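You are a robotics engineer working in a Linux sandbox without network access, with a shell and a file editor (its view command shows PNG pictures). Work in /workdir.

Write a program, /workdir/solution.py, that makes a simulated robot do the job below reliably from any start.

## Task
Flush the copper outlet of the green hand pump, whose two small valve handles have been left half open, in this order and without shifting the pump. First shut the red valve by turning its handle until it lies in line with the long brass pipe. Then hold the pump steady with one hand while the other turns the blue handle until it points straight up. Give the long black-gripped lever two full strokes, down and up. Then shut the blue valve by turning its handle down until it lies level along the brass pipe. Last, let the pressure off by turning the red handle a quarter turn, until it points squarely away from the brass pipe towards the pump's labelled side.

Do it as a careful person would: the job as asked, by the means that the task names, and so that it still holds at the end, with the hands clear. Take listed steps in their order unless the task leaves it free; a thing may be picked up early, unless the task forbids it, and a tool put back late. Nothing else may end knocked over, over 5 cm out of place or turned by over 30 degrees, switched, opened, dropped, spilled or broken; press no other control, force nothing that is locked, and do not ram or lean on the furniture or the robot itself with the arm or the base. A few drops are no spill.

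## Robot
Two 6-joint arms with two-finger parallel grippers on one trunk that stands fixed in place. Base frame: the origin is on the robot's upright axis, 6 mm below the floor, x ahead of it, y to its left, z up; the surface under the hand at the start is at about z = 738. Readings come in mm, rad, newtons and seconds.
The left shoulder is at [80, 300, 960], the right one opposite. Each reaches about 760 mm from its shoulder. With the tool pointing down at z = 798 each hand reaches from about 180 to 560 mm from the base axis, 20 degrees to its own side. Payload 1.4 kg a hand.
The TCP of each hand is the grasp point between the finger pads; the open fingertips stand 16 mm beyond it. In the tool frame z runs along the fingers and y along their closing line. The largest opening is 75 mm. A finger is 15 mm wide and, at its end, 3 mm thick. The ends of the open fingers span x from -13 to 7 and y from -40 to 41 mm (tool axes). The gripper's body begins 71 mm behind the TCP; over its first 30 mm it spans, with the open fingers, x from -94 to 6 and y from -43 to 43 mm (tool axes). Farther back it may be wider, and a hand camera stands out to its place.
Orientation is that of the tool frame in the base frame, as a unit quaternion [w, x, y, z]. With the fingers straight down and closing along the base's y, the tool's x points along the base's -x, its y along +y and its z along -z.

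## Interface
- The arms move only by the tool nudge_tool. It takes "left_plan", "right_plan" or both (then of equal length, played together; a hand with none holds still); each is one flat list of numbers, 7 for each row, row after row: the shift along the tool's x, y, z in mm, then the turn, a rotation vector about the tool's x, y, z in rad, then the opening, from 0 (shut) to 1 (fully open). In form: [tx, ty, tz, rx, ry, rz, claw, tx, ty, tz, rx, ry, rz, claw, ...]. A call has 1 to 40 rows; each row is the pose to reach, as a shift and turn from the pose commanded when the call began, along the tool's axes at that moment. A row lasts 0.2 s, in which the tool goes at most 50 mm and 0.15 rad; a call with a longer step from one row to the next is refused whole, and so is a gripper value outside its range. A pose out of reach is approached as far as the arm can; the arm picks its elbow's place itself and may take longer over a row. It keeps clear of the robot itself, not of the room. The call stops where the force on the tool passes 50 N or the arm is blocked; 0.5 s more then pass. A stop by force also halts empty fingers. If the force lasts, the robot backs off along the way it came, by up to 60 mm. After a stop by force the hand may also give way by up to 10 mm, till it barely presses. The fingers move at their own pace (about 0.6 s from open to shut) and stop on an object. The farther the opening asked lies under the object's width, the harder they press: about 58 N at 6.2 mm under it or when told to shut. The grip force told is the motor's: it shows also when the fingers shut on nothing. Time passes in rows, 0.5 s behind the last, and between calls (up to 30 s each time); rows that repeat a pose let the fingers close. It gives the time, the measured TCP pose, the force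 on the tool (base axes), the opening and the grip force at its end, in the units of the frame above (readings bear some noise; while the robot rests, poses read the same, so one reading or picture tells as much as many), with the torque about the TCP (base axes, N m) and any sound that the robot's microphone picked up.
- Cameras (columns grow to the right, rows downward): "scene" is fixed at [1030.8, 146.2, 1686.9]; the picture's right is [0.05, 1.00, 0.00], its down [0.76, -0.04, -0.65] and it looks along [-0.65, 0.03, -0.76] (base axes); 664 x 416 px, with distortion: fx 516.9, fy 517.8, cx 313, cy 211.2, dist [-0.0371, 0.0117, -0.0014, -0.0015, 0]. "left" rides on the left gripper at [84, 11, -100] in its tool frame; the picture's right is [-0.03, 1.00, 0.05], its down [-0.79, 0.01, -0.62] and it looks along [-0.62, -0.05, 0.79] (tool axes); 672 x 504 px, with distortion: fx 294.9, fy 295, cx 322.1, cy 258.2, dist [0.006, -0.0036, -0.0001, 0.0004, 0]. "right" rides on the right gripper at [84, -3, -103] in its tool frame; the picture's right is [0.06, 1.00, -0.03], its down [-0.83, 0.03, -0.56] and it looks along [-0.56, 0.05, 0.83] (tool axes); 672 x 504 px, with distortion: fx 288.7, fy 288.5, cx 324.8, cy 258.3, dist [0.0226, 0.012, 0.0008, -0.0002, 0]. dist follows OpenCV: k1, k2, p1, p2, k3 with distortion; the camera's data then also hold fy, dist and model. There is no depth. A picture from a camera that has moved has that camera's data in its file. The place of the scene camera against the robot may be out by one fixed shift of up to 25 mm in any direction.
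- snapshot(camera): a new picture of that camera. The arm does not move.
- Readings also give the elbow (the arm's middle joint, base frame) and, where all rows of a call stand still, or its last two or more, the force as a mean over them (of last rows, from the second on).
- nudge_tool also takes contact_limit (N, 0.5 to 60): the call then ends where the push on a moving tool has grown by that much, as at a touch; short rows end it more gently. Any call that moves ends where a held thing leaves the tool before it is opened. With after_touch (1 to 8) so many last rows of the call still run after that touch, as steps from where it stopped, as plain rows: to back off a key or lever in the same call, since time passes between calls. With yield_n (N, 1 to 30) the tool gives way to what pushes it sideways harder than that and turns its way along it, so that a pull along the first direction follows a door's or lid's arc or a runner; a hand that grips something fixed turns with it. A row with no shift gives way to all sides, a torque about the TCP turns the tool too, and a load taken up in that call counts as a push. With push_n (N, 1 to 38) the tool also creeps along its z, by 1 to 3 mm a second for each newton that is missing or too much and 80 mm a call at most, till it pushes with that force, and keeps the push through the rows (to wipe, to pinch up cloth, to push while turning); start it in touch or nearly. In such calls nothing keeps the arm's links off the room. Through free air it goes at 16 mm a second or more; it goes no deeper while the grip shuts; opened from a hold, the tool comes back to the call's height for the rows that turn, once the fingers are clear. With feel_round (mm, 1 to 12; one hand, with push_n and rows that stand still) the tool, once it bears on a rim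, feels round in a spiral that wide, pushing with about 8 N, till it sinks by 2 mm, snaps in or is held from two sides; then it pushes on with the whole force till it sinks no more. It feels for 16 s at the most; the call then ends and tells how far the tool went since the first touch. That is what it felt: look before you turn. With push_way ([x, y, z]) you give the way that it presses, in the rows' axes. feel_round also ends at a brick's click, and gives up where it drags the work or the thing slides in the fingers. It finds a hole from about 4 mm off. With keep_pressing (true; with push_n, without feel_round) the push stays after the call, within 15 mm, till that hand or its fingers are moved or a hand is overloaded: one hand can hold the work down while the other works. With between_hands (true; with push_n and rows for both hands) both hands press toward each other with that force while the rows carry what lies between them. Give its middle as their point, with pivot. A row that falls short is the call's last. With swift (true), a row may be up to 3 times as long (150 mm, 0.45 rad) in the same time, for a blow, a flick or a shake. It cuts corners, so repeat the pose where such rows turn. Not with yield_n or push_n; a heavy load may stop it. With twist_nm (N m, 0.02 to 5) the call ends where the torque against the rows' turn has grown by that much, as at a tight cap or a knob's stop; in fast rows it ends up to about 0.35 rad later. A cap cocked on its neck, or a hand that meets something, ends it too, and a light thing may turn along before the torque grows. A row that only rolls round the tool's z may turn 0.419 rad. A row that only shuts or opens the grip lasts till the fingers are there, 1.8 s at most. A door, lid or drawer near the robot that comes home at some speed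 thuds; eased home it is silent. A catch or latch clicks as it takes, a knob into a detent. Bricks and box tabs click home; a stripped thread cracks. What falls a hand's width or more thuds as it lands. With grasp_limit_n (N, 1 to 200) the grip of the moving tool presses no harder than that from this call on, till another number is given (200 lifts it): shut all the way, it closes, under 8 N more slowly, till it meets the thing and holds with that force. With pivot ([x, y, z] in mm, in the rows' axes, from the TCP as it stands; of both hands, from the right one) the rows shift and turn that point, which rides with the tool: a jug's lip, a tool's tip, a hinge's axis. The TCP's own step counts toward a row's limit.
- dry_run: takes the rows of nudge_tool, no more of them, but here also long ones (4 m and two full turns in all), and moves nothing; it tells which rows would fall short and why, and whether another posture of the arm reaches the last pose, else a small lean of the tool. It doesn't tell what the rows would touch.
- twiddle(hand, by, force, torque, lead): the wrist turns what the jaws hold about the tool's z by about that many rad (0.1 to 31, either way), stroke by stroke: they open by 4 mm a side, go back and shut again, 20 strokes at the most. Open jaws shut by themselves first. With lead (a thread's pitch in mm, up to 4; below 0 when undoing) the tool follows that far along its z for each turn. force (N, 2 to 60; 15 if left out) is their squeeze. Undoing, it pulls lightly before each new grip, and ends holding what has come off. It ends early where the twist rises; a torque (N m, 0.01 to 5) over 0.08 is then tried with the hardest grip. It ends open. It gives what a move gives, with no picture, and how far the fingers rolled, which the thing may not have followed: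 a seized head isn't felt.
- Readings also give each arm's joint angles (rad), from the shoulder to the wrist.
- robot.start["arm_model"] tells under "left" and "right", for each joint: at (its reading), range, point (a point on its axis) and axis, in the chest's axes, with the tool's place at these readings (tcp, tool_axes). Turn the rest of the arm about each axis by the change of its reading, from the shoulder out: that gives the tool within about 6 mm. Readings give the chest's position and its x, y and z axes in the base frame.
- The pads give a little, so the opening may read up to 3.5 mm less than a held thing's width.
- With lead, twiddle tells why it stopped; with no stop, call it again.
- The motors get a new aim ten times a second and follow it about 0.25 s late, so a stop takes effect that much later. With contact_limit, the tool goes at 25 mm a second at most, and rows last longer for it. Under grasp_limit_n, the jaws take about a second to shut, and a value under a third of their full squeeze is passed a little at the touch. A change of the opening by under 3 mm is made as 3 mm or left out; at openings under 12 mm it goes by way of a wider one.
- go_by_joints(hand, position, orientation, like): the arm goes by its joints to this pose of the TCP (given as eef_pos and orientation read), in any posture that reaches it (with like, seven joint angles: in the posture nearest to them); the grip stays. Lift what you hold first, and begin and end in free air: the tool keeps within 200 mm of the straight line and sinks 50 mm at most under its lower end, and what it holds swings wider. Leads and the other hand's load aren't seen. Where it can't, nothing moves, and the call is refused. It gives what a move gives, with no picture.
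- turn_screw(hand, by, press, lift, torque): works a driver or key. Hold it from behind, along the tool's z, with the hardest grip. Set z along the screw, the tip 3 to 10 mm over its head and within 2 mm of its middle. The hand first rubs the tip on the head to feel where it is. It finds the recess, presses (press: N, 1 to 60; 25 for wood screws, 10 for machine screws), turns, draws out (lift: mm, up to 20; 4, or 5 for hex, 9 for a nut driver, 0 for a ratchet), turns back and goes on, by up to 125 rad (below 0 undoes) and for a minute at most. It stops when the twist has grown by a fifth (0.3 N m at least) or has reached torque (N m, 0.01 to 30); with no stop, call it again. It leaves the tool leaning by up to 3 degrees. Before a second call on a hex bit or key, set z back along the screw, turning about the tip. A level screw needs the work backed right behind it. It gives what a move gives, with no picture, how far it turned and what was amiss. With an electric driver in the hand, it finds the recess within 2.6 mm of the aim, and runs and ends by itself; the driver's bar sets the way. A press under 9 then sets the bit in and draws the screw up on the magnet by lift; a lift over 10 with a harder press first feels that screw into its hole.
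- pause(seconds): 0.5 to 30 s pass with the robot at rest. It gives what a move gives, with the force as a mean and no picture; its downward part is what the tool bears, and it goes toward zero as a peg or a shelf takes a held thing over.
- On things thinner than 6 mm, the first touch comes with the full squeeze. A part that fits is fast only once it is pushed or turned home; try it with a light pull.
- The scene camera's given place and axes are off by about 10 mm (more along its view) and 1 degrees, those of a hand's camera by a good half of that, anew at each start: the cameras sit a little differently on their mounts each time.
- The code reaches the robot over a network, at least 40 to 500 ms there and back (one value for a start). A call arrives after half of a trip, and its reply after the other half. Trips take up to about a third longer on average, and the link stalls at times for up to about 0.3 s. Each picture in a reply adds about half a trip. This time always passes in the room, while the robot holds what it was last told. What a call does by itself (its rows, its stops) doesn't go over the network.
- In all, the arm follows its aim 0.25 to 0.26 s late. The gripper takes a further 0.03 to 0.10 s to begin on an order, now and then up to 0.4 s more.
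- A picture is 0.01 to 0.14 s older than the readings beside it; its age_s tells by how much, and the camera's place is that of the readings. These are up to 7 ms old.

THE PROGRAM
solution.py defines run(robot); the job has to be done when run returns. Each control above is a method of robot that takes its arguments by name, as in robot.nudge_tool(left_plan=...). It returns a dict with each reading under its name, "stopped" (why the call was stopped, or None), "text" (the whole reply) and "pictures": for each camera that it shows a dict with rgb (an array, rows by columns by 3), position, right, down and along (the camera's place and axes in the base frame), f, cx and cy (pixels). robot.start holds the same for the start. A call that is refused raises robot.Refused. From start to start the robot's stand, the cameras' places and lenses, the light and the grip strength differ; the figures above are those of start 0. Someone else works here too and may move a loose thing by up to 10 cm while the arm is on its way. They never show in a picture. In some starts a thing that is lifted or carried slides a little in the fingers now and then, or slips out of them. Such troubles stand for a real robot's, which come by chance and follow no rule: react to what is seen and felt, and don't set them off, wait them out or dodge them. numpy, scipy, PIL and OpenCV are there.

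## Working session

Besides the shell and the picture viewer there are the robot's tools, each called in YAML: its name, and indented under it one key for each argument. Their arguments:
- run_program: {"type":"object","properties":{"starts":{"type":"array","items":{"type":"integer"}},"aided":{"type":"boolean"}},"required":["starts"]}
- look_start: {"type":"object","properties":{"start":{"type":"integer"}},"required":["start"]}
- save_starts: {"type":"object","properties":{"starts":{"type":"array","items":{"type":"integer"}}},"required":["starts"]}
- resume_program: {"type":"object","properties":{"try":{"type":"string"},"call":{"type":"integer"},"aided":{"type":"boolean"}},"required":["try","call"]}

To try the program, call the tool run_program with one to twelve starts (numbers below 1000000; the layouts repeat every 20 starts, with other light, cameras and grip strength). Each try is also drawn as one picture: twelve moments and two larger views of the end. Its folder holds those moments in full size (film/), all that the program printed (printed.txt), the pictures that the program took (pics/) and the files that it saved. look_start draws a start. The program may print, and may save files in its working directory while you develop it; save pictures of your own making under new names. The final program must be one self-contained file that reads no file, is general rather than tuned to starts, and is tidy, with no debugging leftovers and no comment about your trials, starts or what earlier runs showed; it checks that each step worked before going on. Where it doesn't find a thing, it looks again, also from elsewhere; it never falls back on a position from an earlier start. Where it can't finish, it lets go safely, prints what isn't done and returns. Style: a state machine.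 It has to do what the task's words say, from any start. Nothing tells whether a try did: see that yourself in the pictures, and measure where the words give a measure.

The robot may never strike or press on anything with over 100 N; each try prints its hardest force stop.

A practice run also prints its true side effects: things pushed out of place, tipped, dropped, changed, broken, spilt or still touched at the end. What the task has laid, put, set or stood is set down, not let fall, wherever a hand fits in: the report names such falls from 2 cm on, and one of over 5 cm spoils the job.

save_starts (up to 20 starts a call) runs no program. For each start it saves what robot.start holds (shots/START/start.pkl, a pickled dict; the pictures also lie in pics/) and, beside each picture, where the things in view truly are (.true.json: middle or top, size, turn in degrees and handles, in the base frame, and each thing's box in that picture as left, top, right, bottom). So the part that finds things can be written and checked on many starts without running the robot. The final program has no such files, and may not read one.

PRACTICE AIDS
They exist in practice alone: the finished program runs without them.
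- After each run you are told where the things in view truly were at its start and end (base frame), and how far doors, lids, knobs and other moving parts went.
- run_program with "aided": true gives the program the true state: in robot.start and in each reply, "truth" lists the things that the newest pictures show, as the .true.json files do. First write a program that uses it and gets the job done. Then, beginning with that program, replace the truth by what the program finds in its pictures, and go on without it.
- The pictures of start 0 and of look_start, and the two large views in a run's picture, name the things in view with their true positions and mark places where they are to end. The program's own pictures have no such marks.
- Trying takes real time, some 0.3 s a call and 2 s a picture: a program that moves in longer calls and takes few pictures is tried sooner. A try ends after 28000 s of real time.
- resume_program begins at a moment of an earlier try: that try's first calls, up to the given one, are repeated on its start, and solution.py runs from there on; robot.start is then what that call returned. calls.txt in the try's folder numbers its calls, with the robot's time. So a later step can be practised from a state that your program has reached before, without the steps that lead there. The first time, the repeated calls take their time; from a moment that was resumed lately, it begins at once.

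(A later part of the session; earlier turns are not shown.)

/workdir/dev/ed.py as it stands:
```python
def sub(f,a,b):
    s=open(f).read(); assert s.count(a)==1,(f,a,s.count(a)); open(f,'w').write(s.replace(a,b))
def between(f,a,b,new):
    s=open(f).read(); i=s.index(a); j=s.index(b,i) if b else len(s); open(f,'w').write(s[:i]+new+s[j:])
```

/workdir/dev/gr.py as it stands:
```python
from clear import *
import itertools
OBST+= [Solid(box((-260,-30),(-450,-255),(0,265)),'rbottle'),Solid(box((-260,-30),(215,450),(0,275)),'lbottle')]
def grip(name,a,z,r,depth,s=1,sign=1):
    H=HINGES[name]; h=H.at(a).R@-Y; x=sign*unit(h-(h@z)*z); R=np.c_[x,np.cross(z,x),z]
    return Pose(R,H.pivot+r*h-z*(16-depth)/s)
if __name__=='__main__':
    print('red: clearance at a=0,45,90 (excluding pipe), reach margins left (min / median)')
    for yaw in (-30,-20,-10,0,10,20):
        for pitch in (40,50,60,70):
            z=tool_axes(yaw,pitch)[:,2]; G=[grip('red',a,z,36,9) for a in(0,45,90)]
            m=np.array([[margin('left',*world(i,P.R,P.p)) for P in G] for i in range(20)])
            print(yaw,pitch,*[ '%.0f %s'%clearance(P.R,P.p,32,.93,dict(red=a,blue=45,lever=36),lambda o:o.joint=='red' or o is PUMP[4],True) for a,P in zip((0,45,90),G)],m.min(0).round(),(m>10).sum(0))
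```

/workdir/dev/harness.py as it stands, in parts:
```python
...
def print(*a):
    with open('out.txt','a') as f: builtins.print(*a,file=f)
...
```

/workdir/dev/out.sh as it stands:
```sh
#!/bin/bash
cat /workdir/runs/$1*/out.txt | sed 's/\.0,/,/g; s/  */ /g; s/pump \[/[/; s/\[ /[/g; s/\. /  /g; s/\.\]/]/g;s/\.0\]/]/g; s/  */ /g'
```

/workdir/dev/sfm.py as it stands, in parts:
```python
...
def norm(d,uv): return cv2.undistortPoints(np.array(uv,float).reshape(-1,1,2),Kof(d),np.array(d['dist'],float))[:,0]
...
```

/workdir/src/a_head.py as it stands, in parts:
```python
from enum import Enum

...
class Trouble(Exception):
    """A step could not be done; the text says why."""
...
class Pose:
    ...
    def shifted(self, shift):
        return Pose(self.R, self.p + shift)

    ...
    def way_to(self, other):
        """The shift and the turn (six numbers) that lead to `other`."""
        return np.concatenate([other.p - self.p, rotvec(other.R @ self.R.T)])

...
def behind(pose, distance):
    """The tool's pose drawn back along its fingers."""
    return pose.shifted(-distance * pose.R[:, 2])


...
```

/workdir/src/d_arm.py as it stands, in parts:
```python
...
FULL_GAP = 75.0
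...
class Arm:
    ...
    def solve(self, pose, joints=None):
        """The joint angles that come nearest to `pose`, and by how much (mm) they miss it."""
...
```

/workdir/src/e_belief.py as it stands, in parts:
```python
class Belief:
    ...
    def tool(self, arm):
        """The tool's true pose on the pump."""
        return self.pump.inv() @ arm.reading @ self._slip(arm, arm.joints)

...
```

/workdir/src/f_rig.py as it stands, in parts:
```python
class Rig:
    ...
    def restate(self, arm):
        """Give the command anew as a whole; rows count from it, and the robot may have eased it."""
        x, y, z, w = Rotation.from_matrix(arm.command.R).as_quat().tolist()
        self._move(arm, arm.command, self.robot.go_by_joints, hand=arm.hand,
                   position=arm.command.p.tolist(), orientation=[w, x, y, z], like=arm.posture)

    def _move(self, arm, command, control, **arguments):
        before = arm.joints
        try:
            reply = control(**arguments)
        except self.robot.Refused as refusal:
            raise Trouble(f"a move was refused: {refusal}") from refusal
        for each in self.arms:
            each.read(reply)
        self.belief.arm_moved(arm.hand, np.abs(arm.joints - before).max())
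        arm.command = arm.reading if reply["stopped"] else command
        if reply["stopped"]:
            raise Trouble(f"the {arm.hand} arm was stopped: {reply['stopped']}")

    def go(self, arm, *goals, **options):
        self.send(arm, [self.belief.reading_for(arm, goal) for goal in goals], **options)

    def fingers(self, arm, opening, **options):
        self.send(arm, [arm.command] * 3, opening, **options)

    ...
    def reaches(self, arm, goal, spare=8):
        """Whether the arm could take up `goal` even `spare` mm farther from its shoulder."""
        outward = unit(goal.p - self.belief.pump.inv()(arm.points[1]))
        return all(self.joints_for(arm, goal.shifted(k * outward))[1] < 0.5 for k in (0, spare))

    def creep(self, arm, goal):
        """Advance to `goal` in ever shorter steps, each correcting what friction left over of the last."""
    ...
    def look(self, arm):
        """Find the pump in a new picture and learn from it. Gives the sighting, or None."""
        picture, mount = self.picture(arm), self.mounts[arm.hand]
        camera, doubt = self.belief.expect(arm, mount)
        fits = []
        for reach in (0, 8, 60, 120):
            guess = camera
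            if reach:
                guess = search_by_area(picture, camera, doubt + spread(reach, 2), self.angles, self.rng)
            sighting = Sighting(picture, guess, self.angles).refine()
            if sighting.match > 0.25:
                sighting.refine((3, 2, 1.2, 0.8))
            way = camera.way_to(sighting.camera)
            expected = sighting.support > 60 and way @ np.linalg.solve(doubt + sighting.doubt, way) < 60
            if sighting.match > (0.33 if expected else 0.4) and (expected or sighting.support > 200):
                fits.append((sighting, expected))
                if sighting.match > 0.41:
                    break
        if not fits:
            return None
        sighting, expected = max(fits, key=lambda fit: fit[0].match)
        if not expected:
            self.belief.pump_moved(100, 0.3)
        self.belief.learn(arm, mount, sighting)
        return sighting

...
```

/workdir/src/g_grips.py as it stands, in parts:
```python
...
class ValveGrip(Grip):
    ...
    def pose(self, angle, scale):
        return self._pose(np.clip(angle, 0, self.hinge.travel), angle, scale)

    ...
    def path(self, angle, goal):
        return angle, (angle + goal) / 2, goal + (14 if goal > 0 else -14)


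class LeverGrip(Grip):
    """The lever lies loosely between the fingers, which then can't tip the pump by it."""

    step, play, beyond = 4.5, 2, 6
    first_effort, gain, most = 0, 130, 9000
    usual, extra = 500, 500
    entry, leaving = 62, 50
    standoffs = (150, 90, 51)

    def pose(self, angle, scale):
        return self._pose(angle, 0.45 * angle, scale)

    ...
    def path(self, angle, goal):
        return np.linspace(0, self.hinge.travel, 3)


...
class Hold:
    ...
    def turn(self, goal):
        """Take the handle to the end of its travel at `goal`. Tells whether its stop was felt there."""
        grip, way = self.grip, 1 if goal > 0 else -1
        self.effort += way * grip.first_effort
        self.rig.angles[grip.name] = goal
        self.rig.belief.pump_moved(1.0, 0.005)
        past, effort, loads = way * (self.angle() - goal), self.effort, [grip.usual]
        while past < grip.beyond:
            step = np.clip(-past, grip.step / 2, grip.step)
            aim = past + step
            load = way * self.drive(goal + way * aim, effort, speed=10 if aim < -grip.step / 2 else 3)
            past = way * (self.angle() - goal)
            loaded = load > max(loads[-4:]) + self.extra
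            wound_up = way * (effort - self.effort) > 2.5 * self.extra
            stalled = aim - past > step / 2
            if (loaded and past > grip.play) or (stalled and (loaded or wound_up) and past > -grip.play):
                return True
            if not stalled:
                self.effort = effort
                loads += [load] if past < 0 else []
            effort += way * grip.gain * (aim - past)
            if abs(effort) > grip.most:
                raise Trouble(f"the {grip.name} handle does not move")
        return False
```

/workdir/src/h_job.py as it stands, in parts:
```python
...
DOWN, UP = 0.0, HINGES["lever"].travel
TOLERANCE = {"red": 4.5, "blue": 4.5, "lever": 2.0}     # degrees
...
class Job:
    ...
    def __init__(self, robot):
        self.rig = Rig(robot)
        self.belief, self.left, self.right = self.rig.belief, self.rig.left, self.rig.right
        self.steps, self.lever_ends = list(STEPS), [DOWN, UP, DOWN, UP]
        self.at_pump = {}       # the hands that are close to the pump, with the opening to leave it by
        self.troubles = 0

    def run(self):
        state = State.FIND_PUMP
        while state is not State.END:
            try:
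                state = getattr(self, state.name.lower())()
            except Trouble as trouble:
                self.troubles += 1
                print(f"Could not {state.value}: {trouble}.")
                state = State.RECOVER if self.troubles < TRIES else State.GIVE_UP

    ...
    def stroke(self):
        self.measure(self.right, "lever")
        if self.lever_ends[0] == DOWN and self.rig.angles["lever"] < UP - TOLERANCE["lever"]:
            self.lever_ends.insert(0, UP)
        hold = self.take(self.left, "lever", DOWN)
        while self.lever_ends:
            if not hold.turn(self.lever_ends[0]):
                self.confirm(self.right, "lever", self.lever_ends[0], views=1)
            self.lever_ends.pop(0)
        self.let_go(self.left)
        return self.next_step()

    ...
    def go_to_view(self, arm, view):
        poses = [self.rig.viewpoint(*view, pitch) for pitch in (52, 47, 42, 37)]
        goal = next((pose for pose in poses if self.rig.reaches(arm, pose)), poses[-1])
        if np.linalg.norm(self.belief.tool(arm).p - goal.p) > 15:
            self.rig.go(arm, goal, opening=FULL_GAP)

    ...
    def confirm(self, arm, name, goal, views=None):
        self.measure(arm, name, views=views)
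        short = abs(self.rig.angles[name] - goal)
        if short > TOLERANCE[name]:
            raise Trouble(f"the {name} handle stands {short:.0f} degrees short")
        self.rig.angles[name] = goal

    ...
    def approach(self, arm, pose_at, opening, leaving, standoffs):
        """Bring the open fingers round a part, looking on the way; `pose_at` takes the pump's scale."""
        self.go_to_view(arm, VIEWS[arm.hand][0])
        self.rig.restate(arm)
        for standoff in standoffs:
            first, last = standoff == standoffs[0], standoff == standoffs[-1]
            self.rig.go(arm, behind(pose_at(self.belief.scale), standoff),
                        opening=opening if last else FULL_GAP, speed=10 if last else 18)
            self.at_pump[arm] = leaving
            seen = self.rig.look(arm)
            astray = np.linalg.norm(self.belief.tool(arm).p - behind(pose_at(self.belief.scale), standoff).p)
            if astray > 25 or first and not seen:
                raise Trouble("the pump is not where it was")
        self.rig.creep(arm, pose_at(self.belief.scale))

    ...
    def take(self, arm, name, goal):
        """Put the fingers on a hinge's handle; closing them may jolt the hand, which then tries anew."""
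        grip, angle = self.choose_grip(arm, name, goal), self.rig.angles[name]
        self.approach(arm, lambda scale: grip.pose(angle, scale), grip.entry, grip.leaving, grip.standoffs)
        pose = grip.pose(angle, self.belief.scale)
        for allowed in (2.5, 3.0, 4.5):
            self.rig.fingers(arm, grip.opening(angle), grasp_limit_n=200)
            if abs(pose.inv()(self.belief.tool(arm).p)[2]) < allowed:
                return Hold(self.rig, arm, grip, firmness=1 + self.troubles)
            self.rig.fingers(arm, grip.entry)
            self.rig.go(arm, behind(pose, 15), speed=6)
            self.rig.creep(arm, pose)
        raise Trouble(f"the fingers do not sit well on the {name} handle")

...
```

```bash
cd /workdir && for r in 016_start6 016_start9; do dev/out.sh $r | grep -v thud | grep -B5 "turned lever" | tail -13 | cut -c1-72; done
```

```text
 > -3.4 -2.7 u -0.70 [-3.9 -1.9 1.1] 33.7 [2 -0 3] tq 0.05 r 0 b 90 l 0 
 > -4.9 -3.2 u -0.79 [-3.9 -2.5 1.8] 33.8 [-6 2 3] tq 0.08 r 0 b 90 l 0 
 > -5.5 -3.6 u -1.01 [-4.8 -3.3 2.4] 33.8 [-4 2 4] tq 0.07 r 0 b 90 l 0 
 > -5.9 -4.5 u -1.25 [-5.7 -4.5 3.4] 34.0 [-9 3 4] tq -0.06 r 0 b 90 l 0
 > -6.7 -4.7 u -1.43 [-6.7 -5.1 3.6] 34.1 [2 -1 6] tq 0.04 r 0 b 90 l 0 
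turned lever 0.0 True
--
 > 36.6 35.5 u 0.08 [-2.9 0 2.4] 45.0 [5 -0 1] tq -0.06 r 0 b 90 l 36 [6
 > 37.7 38.2 u 0.22 [-2.2 -0.3 3.6] 45.0 [5 -2 -1] tq 0.02 r 0 b 90 l 36
 > 40.4 38.6 u 0.16 [-3.9 0.6 2.1] 45.0 [5 -2 0] tq -0.06 r 0 b 90 l 36 
 > 40.9 39.2 u 0.40 [-4.8 1 1.7] 45.1 [6 -2 -2] tq -0.01 r 0 b 90 l 36 [
 > 41.4 39.4 u 0.62 [-5.1 1.2 1.5] 45.2 [5 -3 -3] tq 0.09 r 0 b 90 l 36 
turned lever 36.0 True
 > -2.3 -0.4 u -0.76 [-3.2 -2.5 2.3] 33.6 [-10 4 4] tq 0.09 r 0 b 90 l 0
 > -2.6 -0.7 u -1.01 [-3.1 -3 3 ] 33.8 [8 -3 4] tq 0.00 r 0 b 90 l 0 [68
 > -2.9 -1.0 u -1.26 [-3.9 -4.3 4.3] 33.8 [8 -4 6] tq 0.01 r 0 b 90 l 0 
 > -3.2 -2.2 u -1.52 [-5.1 -4.9 4.5] 33.8 [5 -2 6] tq 0.10 r 0 b 90 l 0 
 > -4.4 -2.3 u -1.65 [-6.8 -6.1 5.4] 34.0 [2 -2 8] tq -0.02 r 0 b 90 l 0
turned lever 0.0 True
--
 > 40.4 39.7 u 0.25 [-5.1 1.1 2.4] 44.8 [7 -3 -2] tq -0.02 r 0 b 90 l 36
 > 41.9 40.1 u 0.34 [-5.5 1.5 1.3] 44.8 [5 -2 -2] tq 0.01 r 0 b 90 l 36 
 > 42.3 40.6 u 0.58 [-5.5 1.7 0.8] 44.8 [4 -3 -4] tq 0.05 r 0 b 90 l 36 
 > 42.8 40.9 u 0.81 [-6 1.9 0.5] 45.0 [3 -4 -4] tq 0.01 r 0 b 90 l 36 [6
 > 43.1 41.3 u 1.07 [-6.7 2.2 0.3] 45.2 [3 -4 -5] tq 0.03 r 0 b 90 l 36 
turned lever 36.0 True
```

```bash
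cd /workdir && for d in runs/01[456]*; do echo -n "$(head -2 $d/out.txt | awk '{printf "%s/%s ",$3,$4}') | "; done; echo; cat > /tmp/e.py <<'E'
import sys; sys.path.insert(0,'/workdir/dev')
from ed import *
g='/workdir/src/g_grips.py'
sub(g,'step, play, beyond = 4.5, 2, 6','step, play, beyond = 4.5, 6, 9')
sub(g,'(loaded or wound_up) and past > -grip.play)','(loaded or wound_up) and past > -1)')
r='/workdir/src/f_rig.py'
between(r,'            way = camera.way_to(sighting.camera)','                fits.append','''            way = camera.way_to(sighting.camera)
            expected = way @ np.linalg.solve(doubt + sighting.doubt, way) < 60
            match, support = (0.33, 60) if expected and np.trace(doubt[:3, :3]) < 20 ** 2 else (0.4, 150)
            if sighting.match > match and sighting.support > support:
''')
sub(r,'''        self._move(arm, arm.command, self.robot.go_by_joints, hand=arm.hand,
                   position=arm.command.p.tolist(), orientation=[w, x, y, z], like=arm.posture)
''','''        with suppress(self.robot.Refused):
            self._move(arm, arm.command, self.robot.go_by_joints, hand=arm.hand,
                       position=arm.command.p.tolist(), orientation=[w, x, y, z], like=arm.posture)
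''')
sub(r,'''        before = arm.joints
        try:
            reply = control(**arguments)
        except self.robot.Refused as refusal:
            raise Trouble(f"a move was refused: {refusal}") from refusal
''','''        before, reply = arm.joints, control(**arguments)
''')
sub(r,'''    def fingers(self''','''    def travel(self, arm, goal, speed=25):
        """Take the open hand to `goal`, passing over the lower end of the way to keep above other things."""
        low, high = sorted((self.belief.tool(arm), goal), key=lambda pose: pose.p[2])
        over = [low.shifted(rise * Z) for rise in (100, 70, 40) if rise < high.p[2] - low.p[2]]
        via = [pose for pose in over if self.reaches(arm, pose)][:1]
        self.go(arm, *via, goal, opening=FULL_GAP, speed=speed)

    def fingers(self''')
sub('/workdir/src/a_head.py','from enum import Enum','from contextlib import suppress\nfrom enum import Enum')
j='/workdir/src/h_job.py'
sub(j,'            self.rig.go(arm, goal, opening=FULL_GAP)','            self.rig.travel(arm, goal)')
between(j,'        for standoff in standoffs:','        self.rig.creep(arm, pose_at','''        self.rig.travel(arm, behind(pose_at(self.belief.scale), standoffs[0]), speed=18)
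        self.at_pump[arm] = leaving
        for standoff, nearer in zip(standoffs, (*standoffs[1:], 0)):
            seen = self.rig.look(arm) or standoff < standoffs[0]
            goal = pose_at(self.belief.scale)
            if not seen or np.linalg.norm(self.belief.tool(arm).p - behind(goal, standoff).p) > 25:
                raise Trouble("the pump is not where it was")
            if nearer:
                self.rig.go(arm, behind(goal, nearer), opening=opening, speed=10)
''')
sub(j,'self.rig.creep(arm, pose_at(self.belief.scale))','self.rig.creep(arm, goal)')
sub(j,'''            except Trouble as trouble:
                self.troubles += 1''','''            except self.mishaps as trouble:
                self.troubles += 1''')
sub(j,'''        except Trouble as trouble:
            print(f"Could not take''','''        except self.mishaps as trouble:
            print(f"Could not take''')
sub(j,'''        self.troubles = 0

    def run''','''        self.mishaps = (Trouble, robot.Refused)
        self.troubles = self.shortfalls = 0

    def run''')
sub(j,'''        self.troubles = 0
        return self.steps''','''        self.troubles = self.shortfalls = 0
        return self.steps''')
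sub(j,'''        if short > TOLERANCE[name]:
''','''        if short > TOLERANCE[name]:
            self.shortfalls += 1
''')
sub(j,'firmness=1 + self.troubles','firmness=1 + self.shortfalls')
sub(j,'if self.lever_ends[0] == DOWN and','if self.lever_ends[:1] == [DOWN] and')
E
python /tmp/e.py && dev/build.sh dev/harness.py
```

```text
0.49/282 0.53/307  | 0.53/363 0.52/310  | 0.54/297 0.53/340  | 0.49/281 0.53/308  | 0.48/314 0.56/234  | 0.59/294 0.53/253  | 0.39/235 0.54/370  | 0.54/399 0.47/278  | 0.46/288 0.52/240  | 0.46/268 0.56/363  | 0.65/400 0.55/263  | 0.54/302 0.57/312  | 0.51/272 0.51/253  | 
1188 solution.py
```

run_program:
  starts: [2,13,14,15,16,17,18]
  aided: true

```text
start 2: the program ran to its end; ended at 336 s after 238 calls; force stops 0; side effects: none; picture: runs/017_start2/film.png
truly, at the start (base frame, mm): red release valve middle [595.0, 140.0, 876.0], turned to 45.0 degrees (shut 0.0, open 90.0); green test pump middle [658.0, 123.0, 834.0], turned -87.0 degrees; blue stub valve middle [599.0, -7.0, 901.0], turned to 45.0 degrees (shut 0.0, open 90.0); pump lever middle [696.0, 121.0, 1021.0], turned to -0.0 degrees (shut 0.0, open 36.0); narrow waste elbow middle [479.0, -295.0, 736.0], turned -15.0 degrees; lid middle [469.0, 449.0, 941.0], turned -98.0 degrees; cleaner bottle middle [469.0, 449.0, 833.0], turned -98.0 degrees; thick bleach bottle middle [523.0, -195.0, 840.0], turned 69.0 degrees; lid middle [523.0, -195.0, 954.0], turned 69.0 degrees; wide waste elbow middle [576.0, -298.0, 738.0], turned -56.0 degrees; waste pipe adaptor middle [598.0, -401.0, 738.0], turned -87.0 degrees; swept waste bend middle [524.0, -494.0, 739.0], turned -137.0 degrees; swept waste tee middle [639.0, -351.0, 738.0],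 turned -52.0 degrees; small clip jaw middle [655.0, 359.0, 751.0], turned to -5.0 degrees (shut -5.0, open 20.0); brass blanking cap middle [615.0, 92.0, 880.0], turned -87.0 degrees; front right small clip lid middle [664.0, 359.0, 757.0], turned to -0.0 degrees (shut 0.0, open 150.0)
truly, at the end (base frame, mm): red release valve middle [587.0, 156.0, 876.0], turned to 90.0 degrees (shut 0.0, open 90.0); green test pump middle [658.0, 123.0, 834.0], turned -87.0 degrees; blue stub valve middle [600.0, -16.0, 879.0], turned to -0.0 degrees (shut 0.0, open 90.0); pump lever middle [696.0, 121.0, 1021.0], turned to -0.0 degrees (shut 0.0, open 36.0); lid middle [523.0, -195.0, 954.0], turned 69.0 degrees; lid middle [469.0, 449.0, 941.0], turned -98.0 degrees; pump gauge needle middle [595.0, 240.0, 909.0], turned to 0.0 degrees (shut 0.0, open 270.0); thick bleach bottle middle [523.0, -195.0, 840.0], turned 69.0 degrees; brass blanking cap middle [615.0, 92.0, 880.0], turned -87.0 degrees; cleaner bottle middle [469.0, 449.0, 833.0], turned -98.0 degrees; pump piston middle [690.0, 224.0, 905.0], slid to 0.0 (shut 0.0, open 39.0); narrow waste elbow middle [479.0, -295.0, 736.0], turned -15.0 degrees
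truly, parts that move: red release valve turns from 0 (shut) to 90 (open) degrees: 45 at the start, -0 to 90 on the way, 90 at the end; blue stub valve turns from 0 (shut) to 90 (open) degrees: 45 at the start, -0 to 90 on the way, -0 at the end; pump lever turns from 0 (shut) to 36 (open) degrees: -0 at the start, -0 to 36 on the way, -0 at the end; small clip jaw turns from -5 (shut) to 20 (open) degrees: -5 at the start, -5 to -5 on the way, -5 at the end; front right small clip lid turns from 0 (shut) to 150 (open) degrees: -0 at the start, -0 to -0 on the way, -0 at the end; large push-fit coupler collar turns from 0 (shut) to 90 (open) degrees: 0 at the start, 0 to 0 on the way, 0 at the end; large push-fit coupler collar turns from 0 (shut) to 90 (open) degrees: 0 at the start, 0 to 0 on the way, 0 at the end; small push-fit elbow collet slides from 0 (shut) to 1 (open) mm: -0 at the start, -0 to -0 on the way, -0 at the end

start 13: the program ran to its end; ended at 339 s after 240 calls; force stops 0; side effects: none; picture: runs/017_start13/film.png
truly, at the start (base frame, mm): red release valve middle [609.0, 77.0, 880.0], turned to 45.0 degrees (shut 0.0, open 90.0); green test pump middle [669.0, 50.0, 837.0], turned -96.0 degrees; blue stub valve middle [590.0, -70.0, 905.0], turned to 45.0 degrees (shut 0.0, open 90.0); pump lever middle [707.0, 41.0, 1027.0], turned to -0.0 degrees (shut 0.0, open 36.0); narrow waste elbow middle [422.0, -309.0, 739.0], turned -84.0 degrees; wide waste elbow middle [519.0, -356.0, 741.0], turned -65.0 degrees; washing-up liquid middle [488.0, 342.0, 826.0], turned 49.0 degrees; waste pipe adaptor middle [524.0, -462.0, 741.0], turned -96.0 degrees; swept waste tee middle [573.0, -419.0, 741.0], turned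 -61.0 degrees; swept waste bend middle [436.0, -526.0, 742.0], turned 173.0 degrees; small clip jaw middle [641.0, -354.0, 726.0], turned to -5.0 degrees (shut -5.0, open 20.0); small double pipe clip middle [641.0, -382.0, 726.0], turned -72.0 degrees; small loose clip left lid middle [649.0, -360.0, 726.0], turned to -0.0 degrees (shut 0.0, open 150.0); valve cap middle [564.0, -538.0, 756.0], turned -96.0 degrees; small loose clip right lid middle [660.0, -395.0, 726.0], turned to -0.0 degrees (shut 0.0, open 150.0); small clip jaw middle [657.0, -405.0, 726.0], turned to -5.0 degrees (shut -5.0, open 20.0)
truly, at the end (base frame, mm): red release valve middle [604.0, 95.0, 880.0], turned to 90.0 degrees (shut 0.0, open 90.0); green test pump middle [669.0, 50.0, 837.0], turned -96.0 degrees; blue stub valve middle [589.0, -79.0, 883.0], turned to -0.0 degrees (shut 0.0, open 90.0); pump lever middle [707.0, 41.0, 1027.0], turned to -0.0 degrees (shut 0.0, open 36.0); pump gauge needle middle [626.0, 176.0, 913.0], turned to 0.0 degrees (shut 0.0, open 270.0); washing-up liquid middle [488.0, 342.0, 826.0], turned 49.0 degrees; lid middle [627.0, 381.0, 959.0], turned 176.0 degrees; narrow waste elbow middle [422.0, -309.0, 739.0], turned -84.0 degrees; brass blanking cap middle [621.0, 26.0, 885.0], turned -96.0 degrees
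truly, parts that move: red release valve turns from 0 (shut) to 90 (open) degrees: 45 at the start, -0 to 90 on the way, 90 at the end; blue stub valve turns from 0 (shut) to 90 (open) degrees: 45 at the start, -0 to 90 on the way, -0 at the end; pump lever turns from 0 (shut) to 36 (open) degrees: -0 at the start, -0 to 36 on the way, -0 at the end; small clip jaw turns from -5 (shut) to 20 (open) degrees: -5 at the start, -5 to -5 on the way, -5 at the end; small loose clip left lid turns from 0 (shut) to 150 (open) degrees: -0 at the start, -0 to -0 on the way, -0 at the end; small loose clip right lid turns from 0 (shut) to 150 (open) degrees: -0 at the start, -0 to -0 on the way, -0 at the end; small clip jaw turns from -5 (shut) to 20 (open) degrees: -5 at the start, -5 to -5 on the way, -5 at the end; pump gauge needle turns from 0 (shut) to 270 (open) degrees: 0 at the start, 0 to 0 on the way, 0 at the end

start 14: the program ran to its end; ended at 357 s after 248 calls; force stops 0; side effects: none; picture: runs/017_start14/film.png
truly, at the start (base frame, mm): red release valve middle [584.0, 183.0, 982.0], turned to 45.0 degrees (shut 0.0, open 90.0); green test pump middle [654.0, 163.0, 935.0], turned -87.0 degrees; blue stub valve middle [588.0, 19.0, 1010.0], turned to 45.0 degrees (shut 0.0, open 90.0); pump lever middle [697.0, 161.0, 1145.0], turned to -0.0 degrees (shut 0.0, open 36.0); narrow waste elbow middle [439.0, -330.0, 826.0], turned -54.0 degrees; wide waste elbow middle [560.0, -306.0, 829.0], turned -56.0 degrees; cleaner bottle middle [493.0, 475.0, 934.0], turned 47.0 degrees; waste pipe adaptor middle [584.0, -422.0, 828.0], turned -87.0 degrees; swept waste tee middle [630.0, -366.0, 828.0], turned -52.0 degrees; lid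 middle [493.0, 475.0, 1055.0], turned 47.0 degrees; swept waste bend middle [518.0, -542.0, 829.0], turned -137.0 degrees; brass blanking cap middle [606.0, 129.0, 987.0], turned -87.0 degrees; front right small clip lid middle [662.0, 427.0, 850.0], turned to -0.0 degrees (shut 0.0, open 150.0); small double pipe clip middle [698.0, -314.0, 811.0], turned -63.0 degrees; small loose clip left lid middle [703.0, -288.0, 811.0], turned to -0.0 degrees (shut 0.0, open 150.0); valve cap middle [641.0, -497.0, 845.0], turned -87.0 degrees
truly, at the end (base frame, mm): red release valve middle [575.0, 202.0, 982.0], turned to 90.0 degrees (shut 0.0, open 90.0); green test pump middle [654.0, 163.0, 935.0], turned -87.0 degrees; blue stub valve middle [588.0, 9.0, 985.0], turned to -0.0 degrees (shut 0.0, open 90.0); pump lever middle [696.0, 161.0, 1145.0], turned to -0.0 degrees (shut 0.0, open 36.0); pump gauge needle middle [586.0, 295.0, 1019.0], turned to 0.0 degrees (shut 0.0, open 270.0); lid middle [493.0, 475.0, 1055.0], turned 47.0 degrees; brass blanking cap middle [605.0, 130.0, 987.0], turned -87.0 degrees; narrow waste elbow middle [439.0, -330.0, 826.0], turned -54.0 degrees; cleaner bottle middle [493.0, 475.0, 934.0], turned 47.0 degrees; wide waste elbow middle [560.0, -306.0, 829.0], turned -56.0 degrees; pump piston middle [691.0, 276.0, 1014.0], slid to 0.0 (shut 0.0, open 43.0); waste pipe adaptor middle [584.0, -422.0, 828.0], turned -87.0 degrees
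truly, parts that move: red release valve turns from 0 (shut) to 90 (open) degrees: 45 at the start, -0 to 90 on the way, 90 at the end; blue stub valve turns from 0 (shut) to 90 (open) degrees: 45 at the start, -0 to 90 on the way, -0 at the end; pump lever turns from 0 (shut) to 36 (open) degrees: -0 at the start, -0 to 36 on the way, -0 at the end; front right small clip lid turns from 0 (shut) to 150 (open) degrees: -0 at the start, -0 to -0 on the way, -0 at the end; small loose clip left lid turns from 0 (shut) to 150 (open) degrees: -0 at the start, -0 to -0 on the way, -0 at the end; pump piston slides from 0 (shut) to 43 (open) mm: 0 at the start, 0 to 42 on the way, 0 at the end; pump gauge needle turns from 0 (shut) to 270 (open) degrees: 0 at the start, 0 to 0 on the way, 0 at the end; small clip jaw turns from -5 (shut) to 20 (open) degrees: -5 at the start, -5 to -5 on the way, -5 at the end

start 15: the program ran to its end; ended at 383 s after 243 calls; force stops 0; side effects: none; picture: runs/017_start15/film.png
truly, at the start (base frame, mm): red release valve middle [549.0, 198.0, 865.0], turned to 45.0 degrees (shut 0.0, open 90.0); green test pump middle [611.0, 183.0, 823.0], turned -85.0 degrees; blue stub valve middle [558.0, 54.0, 890.0], turned to 45.0 degrees (shut 0.0, open 90.0); pump lever middle [649.0, 182.0, 1008.0], turned to -0.0 degrees (shut 0.0, open 36.0); lid middle [443.0, 421.0, 941.0], turned -51.0 degrees; thick bleach bottle middle [443.0, 421.0, 829.0], turned -51.0 degrees; narrow waste elbow middle [463.0, -196.0, 727.0], turned -30.0 degrees; swept waste bend middle [486.0, -406.0, 730.0], turned -170.0 degrees; brass blanking cap middle [570.0, 151.0, 869.0], turned -85.0 degrees; wide waste elbow middle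 [544.0, -234.0, 730.0], turned -54.0 degrees; waste pipe adaptor middle [570.0, -334.0, 729.0], turned -85.0 degrees; pump piston middle [639.0, 283.0, 893.0], slid to 0.0 (shut 0.0, open 38.0); swept waste tee middle [608.0, -283.0, 730.0], turned -50.0 degrees; large push-fit coupler collar middle [472.0, -514.0, 725.0], turned to -0.0 degrees (shut 0.0, open 90.0); large push-fit coupler collet middle [457.0, -518.0, 725.0], slid to -0.0 (shut 0.0, open 1.0); large push-fit coupler middle [489.0, -508.0, 725.0], turned 18.0 degrees
truly, at the end (base frame, mm): red release valve middle [540.0, 214.0, 865.0], turned to 90.0 degrees (shut 0.0, open 90.0); green test pump middle [611.0, 183.0, 823.0], turned -85.0 degrees; blue stub valve middle [559.0, 45.0, 868.0], turned to -0.0 degrees (shut 0.0, open 90.0); pump lever middle [649.0, 182.0, 1008.0], turned to -0.0 degrees (shut 0.0, open 36.0); lid middle [443.0, 421.0, 941.0], turned -51.0 degrees; pump gauge needle middle [546.0, 296.0, 897.0], turned to 0.0 degrees (shut 0.0, open 270.0); brass blanking cap middle [570.0, 151.0, 869.0], turned -85.0 degrees; thick bleach bottle middle [443.0, 421.0, 829.0], turned -51.0 degrees; pump piston middle [639.0, 283.0, 893.0], slid to 0.0 (shut 0.0, open 38.0); narrow waste elbow middle [463.0, -196.0, 727.0], turned -30.0 degrees
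truly, parts that move: red release valve turns from 0 (shut) to 90 (open) degrees: 45 at the start, -0 to 90 on the way, 90 at the end; blue stub valve turns from 0 (shut) to 90 (open) degrees: 45 at the start, -0 to 90 on the way, -0 at the end; pump lever turns from 0 (shut) to 36 (open) degrees: -0 at the start, -0 to 36 on the way, -0 at the end; pump piston slides from 0 (shut) to 38 (open) mm: 0 at the start, 0 to 37 on the way, 0 at the end; large push-fit coupler collar turns from 0 (shut) to 90 (open) degrees: -0 at the start, -0 to -0 on the way, -0 at the end; large push-fit coupler collet slides from 0 (shut) to 1 (open) mm: -0 at the start, -0 to -0 on the way, -0 at the end; large push-fit coupler collar turns from 0 (shut) to 90 (open) degrees: -0 at the start, -0 to -0 on the way, -0 at the end; large push-fit coupler collar turns from 0 (shut) to 90 (open) degrees: -0 at the start, -0 to -0 on the way, -0 at the end

start 16: the program ran to its end; ended at 345 s after 241 calls; force stops 0; side effects: none; picture: runs/017_start16/film.png
truly, at the start (base frame, mm): red release valve middle [543.0, 87.0, 992.0], turned to 45.0 degrees (shut 0.0, open 90.0); green test pump middle [613.0, 60.0, 944.0], turned -93.0 degrees; blue stub valve middle [531.0, -79.0, 1021.0], turned to 45.0 degrees (shut 0.0, open 90.0); pump lever middle [655.0, 54.0, 1157.0], turned to -0.0 degrees (shut 0.0, open 36.0); narrow waste elbow middle [396.0, -326.0, 833.0], turned -29.0 degrees; wide waste elbow middle [470.0, -406.0, 836.0], turned -62.0 degrees; washing-up liquid middle [487.0, 383.0, 931.0], turned 48.0 degrees; swept waste tee middle [536.0, -473.0, 836.0], turned -58.0 degrees; small clip jaw middle [608.0, -396.0, 818.0], turned to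 -5.0 degrees (shut -5.0, open 20.0); waste pipe adaptor middle [484.0, -526.0, 835.0], turned -93.0 degrees; small loose clip left lid middle [617.0, -402.0, 818.0], turned to -0.0 degrees (shut 0.0, open 150.0); small double pipe clip middle [610.0, -427.0, 818.0], turned -69.0 degrees; large loose clip left lid middle [599.0, -510.0, 819.0], turned to 97.0 degrees (shut 0.0, open 150.0); clear pipe clip bag middle [708.0, -271.0, 844.0], turned -93.0 degrees; large clip jaw middle [599.0, -544.0, 819.0], turned to -5.0 degrees (shut -5.0, open 20.0); large double pipe clip middle [592.0, -555.0, 819.0], turned -66.0 degrees
truly, at the end (base frame, mm): red release valve middle [536.0, 106.0, 992.0], turned to 90.0 degrees (shut 0.0, open 90.0); green test pump middle [613.0, 60.0, 944.0], turned -93.0 degrees; blue stub valve middle [531.0, -90.0, 995.0], turned to -0.0 degrees (shut 0.0, open 90.0); pump lever middle [655.0, 54.0, 1157.0], turned to -0.0 degrees (shut 0.0, open 36.0); pump gauge needle middle [555.0, 200.0, 1030.0], turned to 0.0 degrees (shut 0.0, open 270.0); narrow waste elbow middle [396.0, -326.0, 833.0], turned -29.0 degrees; brass blanking cap middle [560.0, 30.0, 997.0], turned -93.0 degrees; washing-up liquid middle [487.0, 383.0, 931.0], turned 48.0 degrees; pump piston middle [660.0, 171.0, 1025.0], slid to 0.0 (shut 0.0, open 44.0); wide waste elbow middle [470.0, -406.0, 836.0], turned -62.0 degrees
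truly, parts that move: red release valve turns from 0 (shut) to 90 (open) degrees: 45 at the start, -0 to 90 on the way, 90 at the end; blue stub valve turns from 0 (shut) to 90 (open) degrees: 45 at the start, -0 to 90 on the way, -0 at the end; pump lever turns from 0 (shut) to 36 (open) degrees: -0 at the start, -0 to 36 on the way, -0 at the end; small clip jaw turns from -5 (shut) to 20 (open) degrees: -5 at the start, -5 to -5 on the way, -5 at the end; small loose clip left lid turns from 0 (shut) to 150 (open) degrees: -0 at the start, -0 to -0 on the way, -0 at the end; large loose clip left lid turns from 0 (shut) to 150 (open) degrees: 97 at the start, 97 to 97 on the way, 97 at the end; large clip jaw turns from -5 (shut) to 20 (open) degrees: -5 at the start, -5 to -5 on the way, -5 at the end; large clip jaw turns from -5 (shut) to 20 (open) degrees: -5 at the start, -5 to -5 on the way, -5 at the end

start 17: the program ran to its end; ended at 357 s after 246 calls; force stops 0; side effects: none; picture: runs/017_start17/film.png
truly, at the start (base frame, mm): red release valve middle [570.0, 63.0, 983.0], turned to 45.0 degrees (shut 0.0, open 90.0); green test pump middle [639.0, 36.0, 935.0], turned -93.0 degrees; blue stub valve middle [558.0, -102.0, 1011.0], turned to 45.0 degrees (shut 0.0, open 90.0); pump lever middle [681.0, 29.0, 1146.0], turned to -0.0 degrees (shut 0.0, open 36.0); narrow waste elbow middle [373.0, -403.0, 825.0], turned -40.0 degrees; wide waste elbow middle [497.0, -425.0, 828.0], turned -62.0 degrees; swept waste tee middle [562.0, -492.0, 828.0], turned -58.0 degrees; waste pipe adaptor middle [510.0, -543.0, 827.0], turned -93.0 degrees; front right small clip lid middle [673.0, 300.0, 850.0], turned to -0.0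 degrees (shut 0.0, open 150.0); small double pipe clip middle [635.0, -446.0, 811.0], turned -69.0 degrees; back right small clip lid middle [714.0, 298.0, 850.0], turned to -0.0 degrees (shut 0.0, open 150.0); front left small clip lid middle [680.0, 448.0, 850.0], turned to -0.0 degrees (shut 0.0, open 150.0); long plastic pipe middle [717.0, 372.0, 841.0], turned -93.0 degrees; clear pipe clip bag middle [733.0, -292.0, 836.0], turned -93.0 degrees; pump piston middle [686.0, 145.0, 1015.0], slid to 0.0 (shut 0.0, open 43.0); back left small clip lid middle [721.0, 446.0, 850.0], turned to -0.0 degrees (shut 0.0, open 150.0)
truly, at the end (base frame, mm): red release valve middle [563.0, 82.0, 983.0], turned to 90.0 degrees (shut 0.0, open 90.0); green test pump middle [639.0, 36.0, 935.0], turned -93.0 degrees; blue stub valve middle [557.0, -112.0, 986.0], turned to -0.0 degrees (shut 0.0, open 90.0); pump lever middle [681.0, 29.0, 1146.0], turned to -0.0 degrees (shut 0.0, open 36.0); pump gauge needle middle [583.0, 175.0, 1020.0], turned to 0.0 degrees (shut 0.0, open 270.0); narrow waste elbow middle [373.0, -403.0, 825.0], turned -40.0 degrees; brass blanking cap middle [586.0, 7.0, 988.0], turned -93.0 degrees; pump piston middle [687.0, 145.0, 1015.0], slid to 0.0 (shut 0.0, open 43.0); wide waste elbow middle [497.0, -425.0, 828.0], turned -62.0 degrees
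truly, parts that move: red release valve turns from 0 (shut) to 90 (open) degrees: 45 at the start, -0 to 90 on the way, 90 at the end; blue stub valve turns from 0 (shut) to 90 (open) degrees: 45 at the start, -0 to 90 on the way, -0 at the end; pump lever turns from 0 (shut) to 36 (open) degrees: -0 at the start, -0 to 36 on the way, -0 at the end; front right small clip lid turns from 0 (shut) to 150 (open) degrees: -0 at the start, -0 to -0 on the way, -0 at the end; back right small clip lid turns from 0 (shut) to 150 (open) degrees: -0 at the start, -0 to -0 on the way, -0 at the end; front left small clip lid turns from 0 (shut) to 150 (open) degrees: -0 at the start, -0 to -0 on the way, -0 at the end; pump piston slides from 0 (shut) to 43 (open) mm: 0 at the start, 0 to 42.3 on the way, 0 at the end; back left small clip lid turns from 0 (shut) to 150 (open) degrees: -0 at the start, -0 to -0 on the way, -0 at the end

start 18: the program ran to its end; ended at 390 s after 246 calls; force stops 0; side effects: none; picture: runs/017_start18/film.png
truly, at the start (base frame, mm): red release valve middle [613.0, 73.0, 893.0], turned to 45.0 degrees (shut 0.0, open 90.0); green test pump middle [673.0, 45.0, 850.0], turned -96.0 degrees; blue stub valve middle [593.0, -74.0, 918.0], turned to 45.0 degrees (shut 0.0, open 90.0); pump lever middle [710.0, 37.0, 1040.0], turned to -0.0 degrees (shut 0.0, open 36.0); narrow waste elbow middle [471.0, -303.0, 751.0], turned -86.0 degrees; wide waste elbow middle [521.0, -361.0, 753.0], turned -65.0 degrees; waste pipe adaptor middle [526.0, -468.0, 753.0], turned -96.0 degrees; swept waste tee middle [575.0, -424.0, 753.0], turned -61.0 degrees; swept waste bend middle [395.0, -544.0, 754.0], turned -116.0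 degrees; small clip jaw middle [643.0, -359.0, 738.0], turned to -5.0 degrees (shut -5.0, open 20.0); small double pipe clip middle [643.0, -388.0, 738.0], turned -72.0 degrees; small loose clip left lid middle [651.0, -366.0, 738.0], turned to -0.0 degrees (shut 0.0, open 150.0); large loose clip left lid middle [629.0, -460.0, 738.0], turned to 97.0 degrees (shut 0.0, open 150.0); valve cap middle [566.0, -544.0, 768.0], turned -96.0 degrees; small loose clip right lid middle [663.0, -401.0, 738.0], turned to -0.0 degrees (shut 0.0, open 150.0); air admittance valve middle [566.0, -544.0, 748.0], turned -96.0 degrees
truly, at the end (base frame, mm): red release valve middle [607.0, 91.0, 893.0], turned to 90.0 degrees (shut 0.0, open 90.0); green test pump middle [673.0, 45.0, 850.0], turned -96.0 degrees; blue stub valve middle [592.0, -83.0, 895.0], turned to -0.0 degrees (shut 0.0, open 90.0); pump lever middle [710.0, 37.0, 1040.0], turned to -0.0 degrees (shut 0.0, open 36.0); pump gauge needle middle [630.0, 173.0, 926.0], turned to 0.0 degrees (shut 0.0, open 270.0); narrow waste elbow middle [471.0, -303.0, 751.0], turned -86.0 degrees; brass blanking cap middle [624.0, 22.0, 897.0], turned -96.0 degrees
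truly, parts that move: red release valve turns from 0 (shut) to 90 (open) degrees: 45 at the start, -0 to 90 on the way, 90 at the end; blue stub valve turns from 0 (shut) to 90 (open) degrees: 45 at the start, -0 to 90 on the way, -0 at the end; pump lever turns from 0 (shut) to 36 (open) degrees: -0 at the start, -0 to 36 on the way, -0 at the end; small clip jaw turns from -5 (shut) to 20 (open) degrees: -5 at the start, -5 to -5 on the way, -5 at the end; small loose clip left lid turns from 0 (shut) to 150 (open) degrees: -0 at the start, -0 to -0 on the way, -0 at the end; large loose clip left lid turns from 0 (shut) to 150 (open) degrees: 97 at the start, 97 to 97 on the way, 97 at the end; small loose clip right lid turns from 0 (shut) to 150 (open) degrees: -0 at the start, -0 to -0 on the way, -0 at the end; pump gauge needle turns from 0 (shut) to 270 (open) degrees: 0 at the start, 0 to 0 on the way, 0 at the end
```

```bash
cd /workdir && python dev/sum.py 017 | sed 's/ {#[0-9]* heard: thud}//g; /^lever/s/ ld[^ ]* gap[^ ]* / /g'; cd dev; OMP_NUM_THREADS=1 python c12.py 017
```

```text
== 017_start13
 r=44.0 l=35.6 b=45.0
red0 at[-1,0,1]lag5 | n8 end-0.5 true -0 ld0.3/0.7 gap14-14 z2..5 F6 r=2.0 hold[-1,1,-1]lag6 46.6
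blue0 at[0,0,-1]lag3 | n10 end92.4 true 90 ld0.7/1.4 gap13-14 z-2..-1 F6 b=89.0 l=36.0
lever0 at[0,-1,1]lag6 | n15 end-3.9 true 0 z-4..4 F14 | n15 end40.0 true 36 z2..5 F14 | n16 end-4.0 true 0 z-3..4 F13 | n15 end39.7 true 36 z1..6 F17 hold[-1,0,0]lag4 46.6
blue1 at[1,0,0]lag3 | n17 end-4.4 true -0 ld0.9/1.2 gap13-14 z-1..1 F9 b=0.0
red8 at[1,0,0]lag7 | n14 end91.7 true 90 ld0.2/0.8 gap13-14 z1..4 F6 r=88.0 DONE  minmatch [0.41, 82.0] [0.55, 154.0]
== 017_start14
 r=44.0 l=36.0 b=44.0
red0 at[0,2,0]lag6 | n15 end-9.2 true -0 ld0.8/1.3 gap16-18 z1..4 F8 r=0.0 hold[-1,1,-1]lag3 51.6
blue0 at[0,1,0]lag5 | n10 end91.6 true 90 ld1.1/1.6 gap14-15 z-2..0 F13 b=89.0 l=36.0 look#92l:NONE
lever0 at[0,0,-1]lag6 | n12 end-1.1 true 0 z-2..2 F11 | n14 end38.9 true 36 z2..4 F13 | n13 end-1.2 true 0 z-3..1 F11 | n15 end39.2 true 36 z2..5 F15 hold[-1,1,0]lag4 51.6
blue0 at[1,0,0]lag4 | n18 end-5.9 true -0 ld1.0/1.5 gap14-17 z-3..-0 F7 b=1.0
red8 at[1,2,1]lag4 | n17 end95.3 true 90 ld0.8/1.4 gap15-17 z-1..4 F6 r=89.0 DONE  minmatch [0.4, 71.0] [0.53, 187.0]
== 017_start15
 r=44.0 b=44.0 l=36.0
red0 at[1,1,0]lag3 | n8 end-1.3 true -0 ld0.2/0.6 gap14-14 z1..2 F4 r=1.0 hold[0,1,0]lag3 45.5
blue0 at[1,2,0]lag5 | n9 end91.5 true 90 ld0.8/1.4 gap12-14 z-3..-0 F8 b=89.0 l=36.0
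lever0 at[0,-3,0]lag5 | n14 end-2.8 true 0 z-3..2 F9 | n16 end40.7 true 36 z-0..5 F9 | n15 end-3.1 true 0 z-2..3 F7 | n17 end40.7 true 36 z1..6 F13 hold[1,1,0]lag4 45.5
blue0 at[0,2,0]lag6 | n17 end-4.8 true -0 ld0.8/1.3 gap12-15 z-0..1 F6 b=-1.0
red8 at[1,-2,1]lag3 | n14 end91.0 true 90 ld0.2/0.7 gap12-14 z1..4 F4 r=89.0 DONE  minmatch [0.42, 94.0] [0.49, 170.0]
== 017_start16
 r=45.0 b=44.0 l=35.6
red0 at[0,0,-1]lag6 | n12 end-5.6 true -0 ld0.8/1.1 gap16-17 z-1..1 F8 r=1.0 hold[0,0,-1]lag4 52.6
blue0 at[-1,0,-1]lag4 | n10 end93.0 true 90 ld0.9/1.6 gap15-16 z-3..-2 F9 b=89.0 l=36.0
lever0 at[0,0,-1]lag5 | n11 end-1.7 true 0 z-3..2 F14 | n14 end38.2 true 36 z2..5 F17 | n12 end-1.7 true 0 z-2..1 F13 | n13 end38.1 true 36 z1..5 F13 hold[-1,0,-1]lag5 52.6
blue1 at[0,1,1]lag4 | n20 end-8.8 true -0 ld0.9/1.4 gap15-18 z-0..1 F5 b=1.0
red8 at[0,2,1]lag4 | n16 end94.6 true 90 ld0.9/1.2 gap15-17 z-4..4 F6 r=89.0 DONE  minmatch [0.42, 89.0] [0.49, 140.0]
== 017_start17
 r=45.0 l=36.0 b=44.0
red1 at[0,-2,1]lag4 | n13 end-7.0 true -0 ld0.7/1.1 gap16-17 z3..6 F6 r=0.0 hold[0,0,0]lag3 52.1
blue0 at[0,-1,-1]lag4 | n11 end92.6 true 90 ld0.9/1.6 gap15-16 z-3..-1 F8 b=88.0 l=36.0 look#93l:NONE
lever3 at[-1,2,-1]lag4 | n12 end-1.3 true 0 z-3..3 F13 | n13 end38.3 true 36 z1..5 F16 | n13 end-1.4 true 0 z-3..4 F14 | n15 end38.8 true 36 z2..5 F11 hold[0,0,-1]lag5 52.1
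blue0 at[-1,0,-1]lag4 | n18 end-5.3 true -0 ld1.0/1.4 gap15-17 z-2..-0 F6 b=1.0
red8 at[0,-1,-1]lag7 | n16 end93.3 true 90 ld0.7/1.2 gap15-17 z-0..4 F9 r=89.0 DONE  minmatch [0.36, 91.0] [0.47, 186.0]
== 017_start18
 r=44.0 l=36.0 b=44.0
red0 at[2,0,-1]lag5 | n8 end-0.1 true -0 ld0.2/0.6 gap14-14 z-0..2 F7 r=0.0 hold[1,1,0]lag4 47.0
blue0 at[-1,0,-1]lag5 | n10 end92.5 true 90 ld0.8/1.5 gap13-14 z-3..-0 F11 b=89.0 l=36.0
lever0 at[0,-1,0]lag7 | n16 end-3.5 true 0 z-4..6 F15 | n16 end40.2 true 36 z1..5 F17 | n15 end-2.6 true 0 z-3..6 F15 | n16 end40.2 true 36 z2..5 F16 hold[-2,1,0]lag5 46.8
blue0 at[1,0,-1]lag5 | n18 end-5.6 true -0 ld0.9/1.2 gap13-15 z-2..0 F6 b=1.0
red8 at[-1,-2,1]lag5 | n14 end91.8 true 90 ld0.1/0.9 gap13-15 z2..6 F4 r=89.0 DONE  minmatch [0.47, 139.0] [0.51, 210.0]
== 017_start2
 r=44.0 l=35.6 b=44.0
red0 at[0,0,0]lag5 | n8 end-0.5 true -0 ld0.2/0.6 gap14-14 z0..2 F6 r=-1.0 hold[-2,0,-1]lag3 46.3
blue0 at[0,0,-1]lag4 | n10 end91.6 true 90 ld0.8/1.4 gap13-14 z-4..-1 F8 b=89.0 l=36.0
lever0 at[1,1,0]lag5 | n14 end-4.1 true 0 z-3..4 F11 | n16 end40.2 true 36 z1..5 F12 | n14 end-3.0 true 0 z-2..3 F9 | n15 end40.0 true 36 z1..6 F14 hold[0,0,0]lag4 46.2
blue1 at[1,0,-1]lag5 | n17 end-4.5 true -0 ld0.8/1.2 gap13-14 z-1..0 F6 b=0.0
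red8 at[0,-1,0]lag4 | n13 end90.3 true 90 ld0.3/0.5 gap13-14 z-0..2 F6 r=89.0 DONE  minmatch [0.43, 101.0] [0.51, 194.0]
017_start13 pump0(936,0,l,) rbottle(9,201,r) lbottle(14,76,l) pump(0,155,l,black[40.-) hands(47,31)
017_start14 pump0(86,0,l,frontwall[-8) rbottle(24,53,r) lbottle(24,45,l) pump(-2,157,l,black[40.-) hands(66,213)
017_start15 pump0(914,0,l,) rbottle(9,47,r) lbottle(12,41,l) pump(0,156,l,black[40.-) hands(53,31)
017_start16 rbottle(0,200,r) lbottle(26,47,l) pump(1,150,l,black[40.-) hands(54,207)
017_start17 pump0(88,0,l,frontwall[-8) rbottle(18,205,r) lbottle(25,48,l) pump(0,157,l,black[40.-) hands(60,212)
017_start18 pump0(946,0,l,) rbottle(12,48,r) lbottle(14,168,l) pump(-1,159,l,black[40.-) hands(50,32)
017_start2 pump0(928,0,l,) rbottle(-6,200,r) lbottle(15,43,l) pump(0,153,l,black[40.-) hands(49,207)
```

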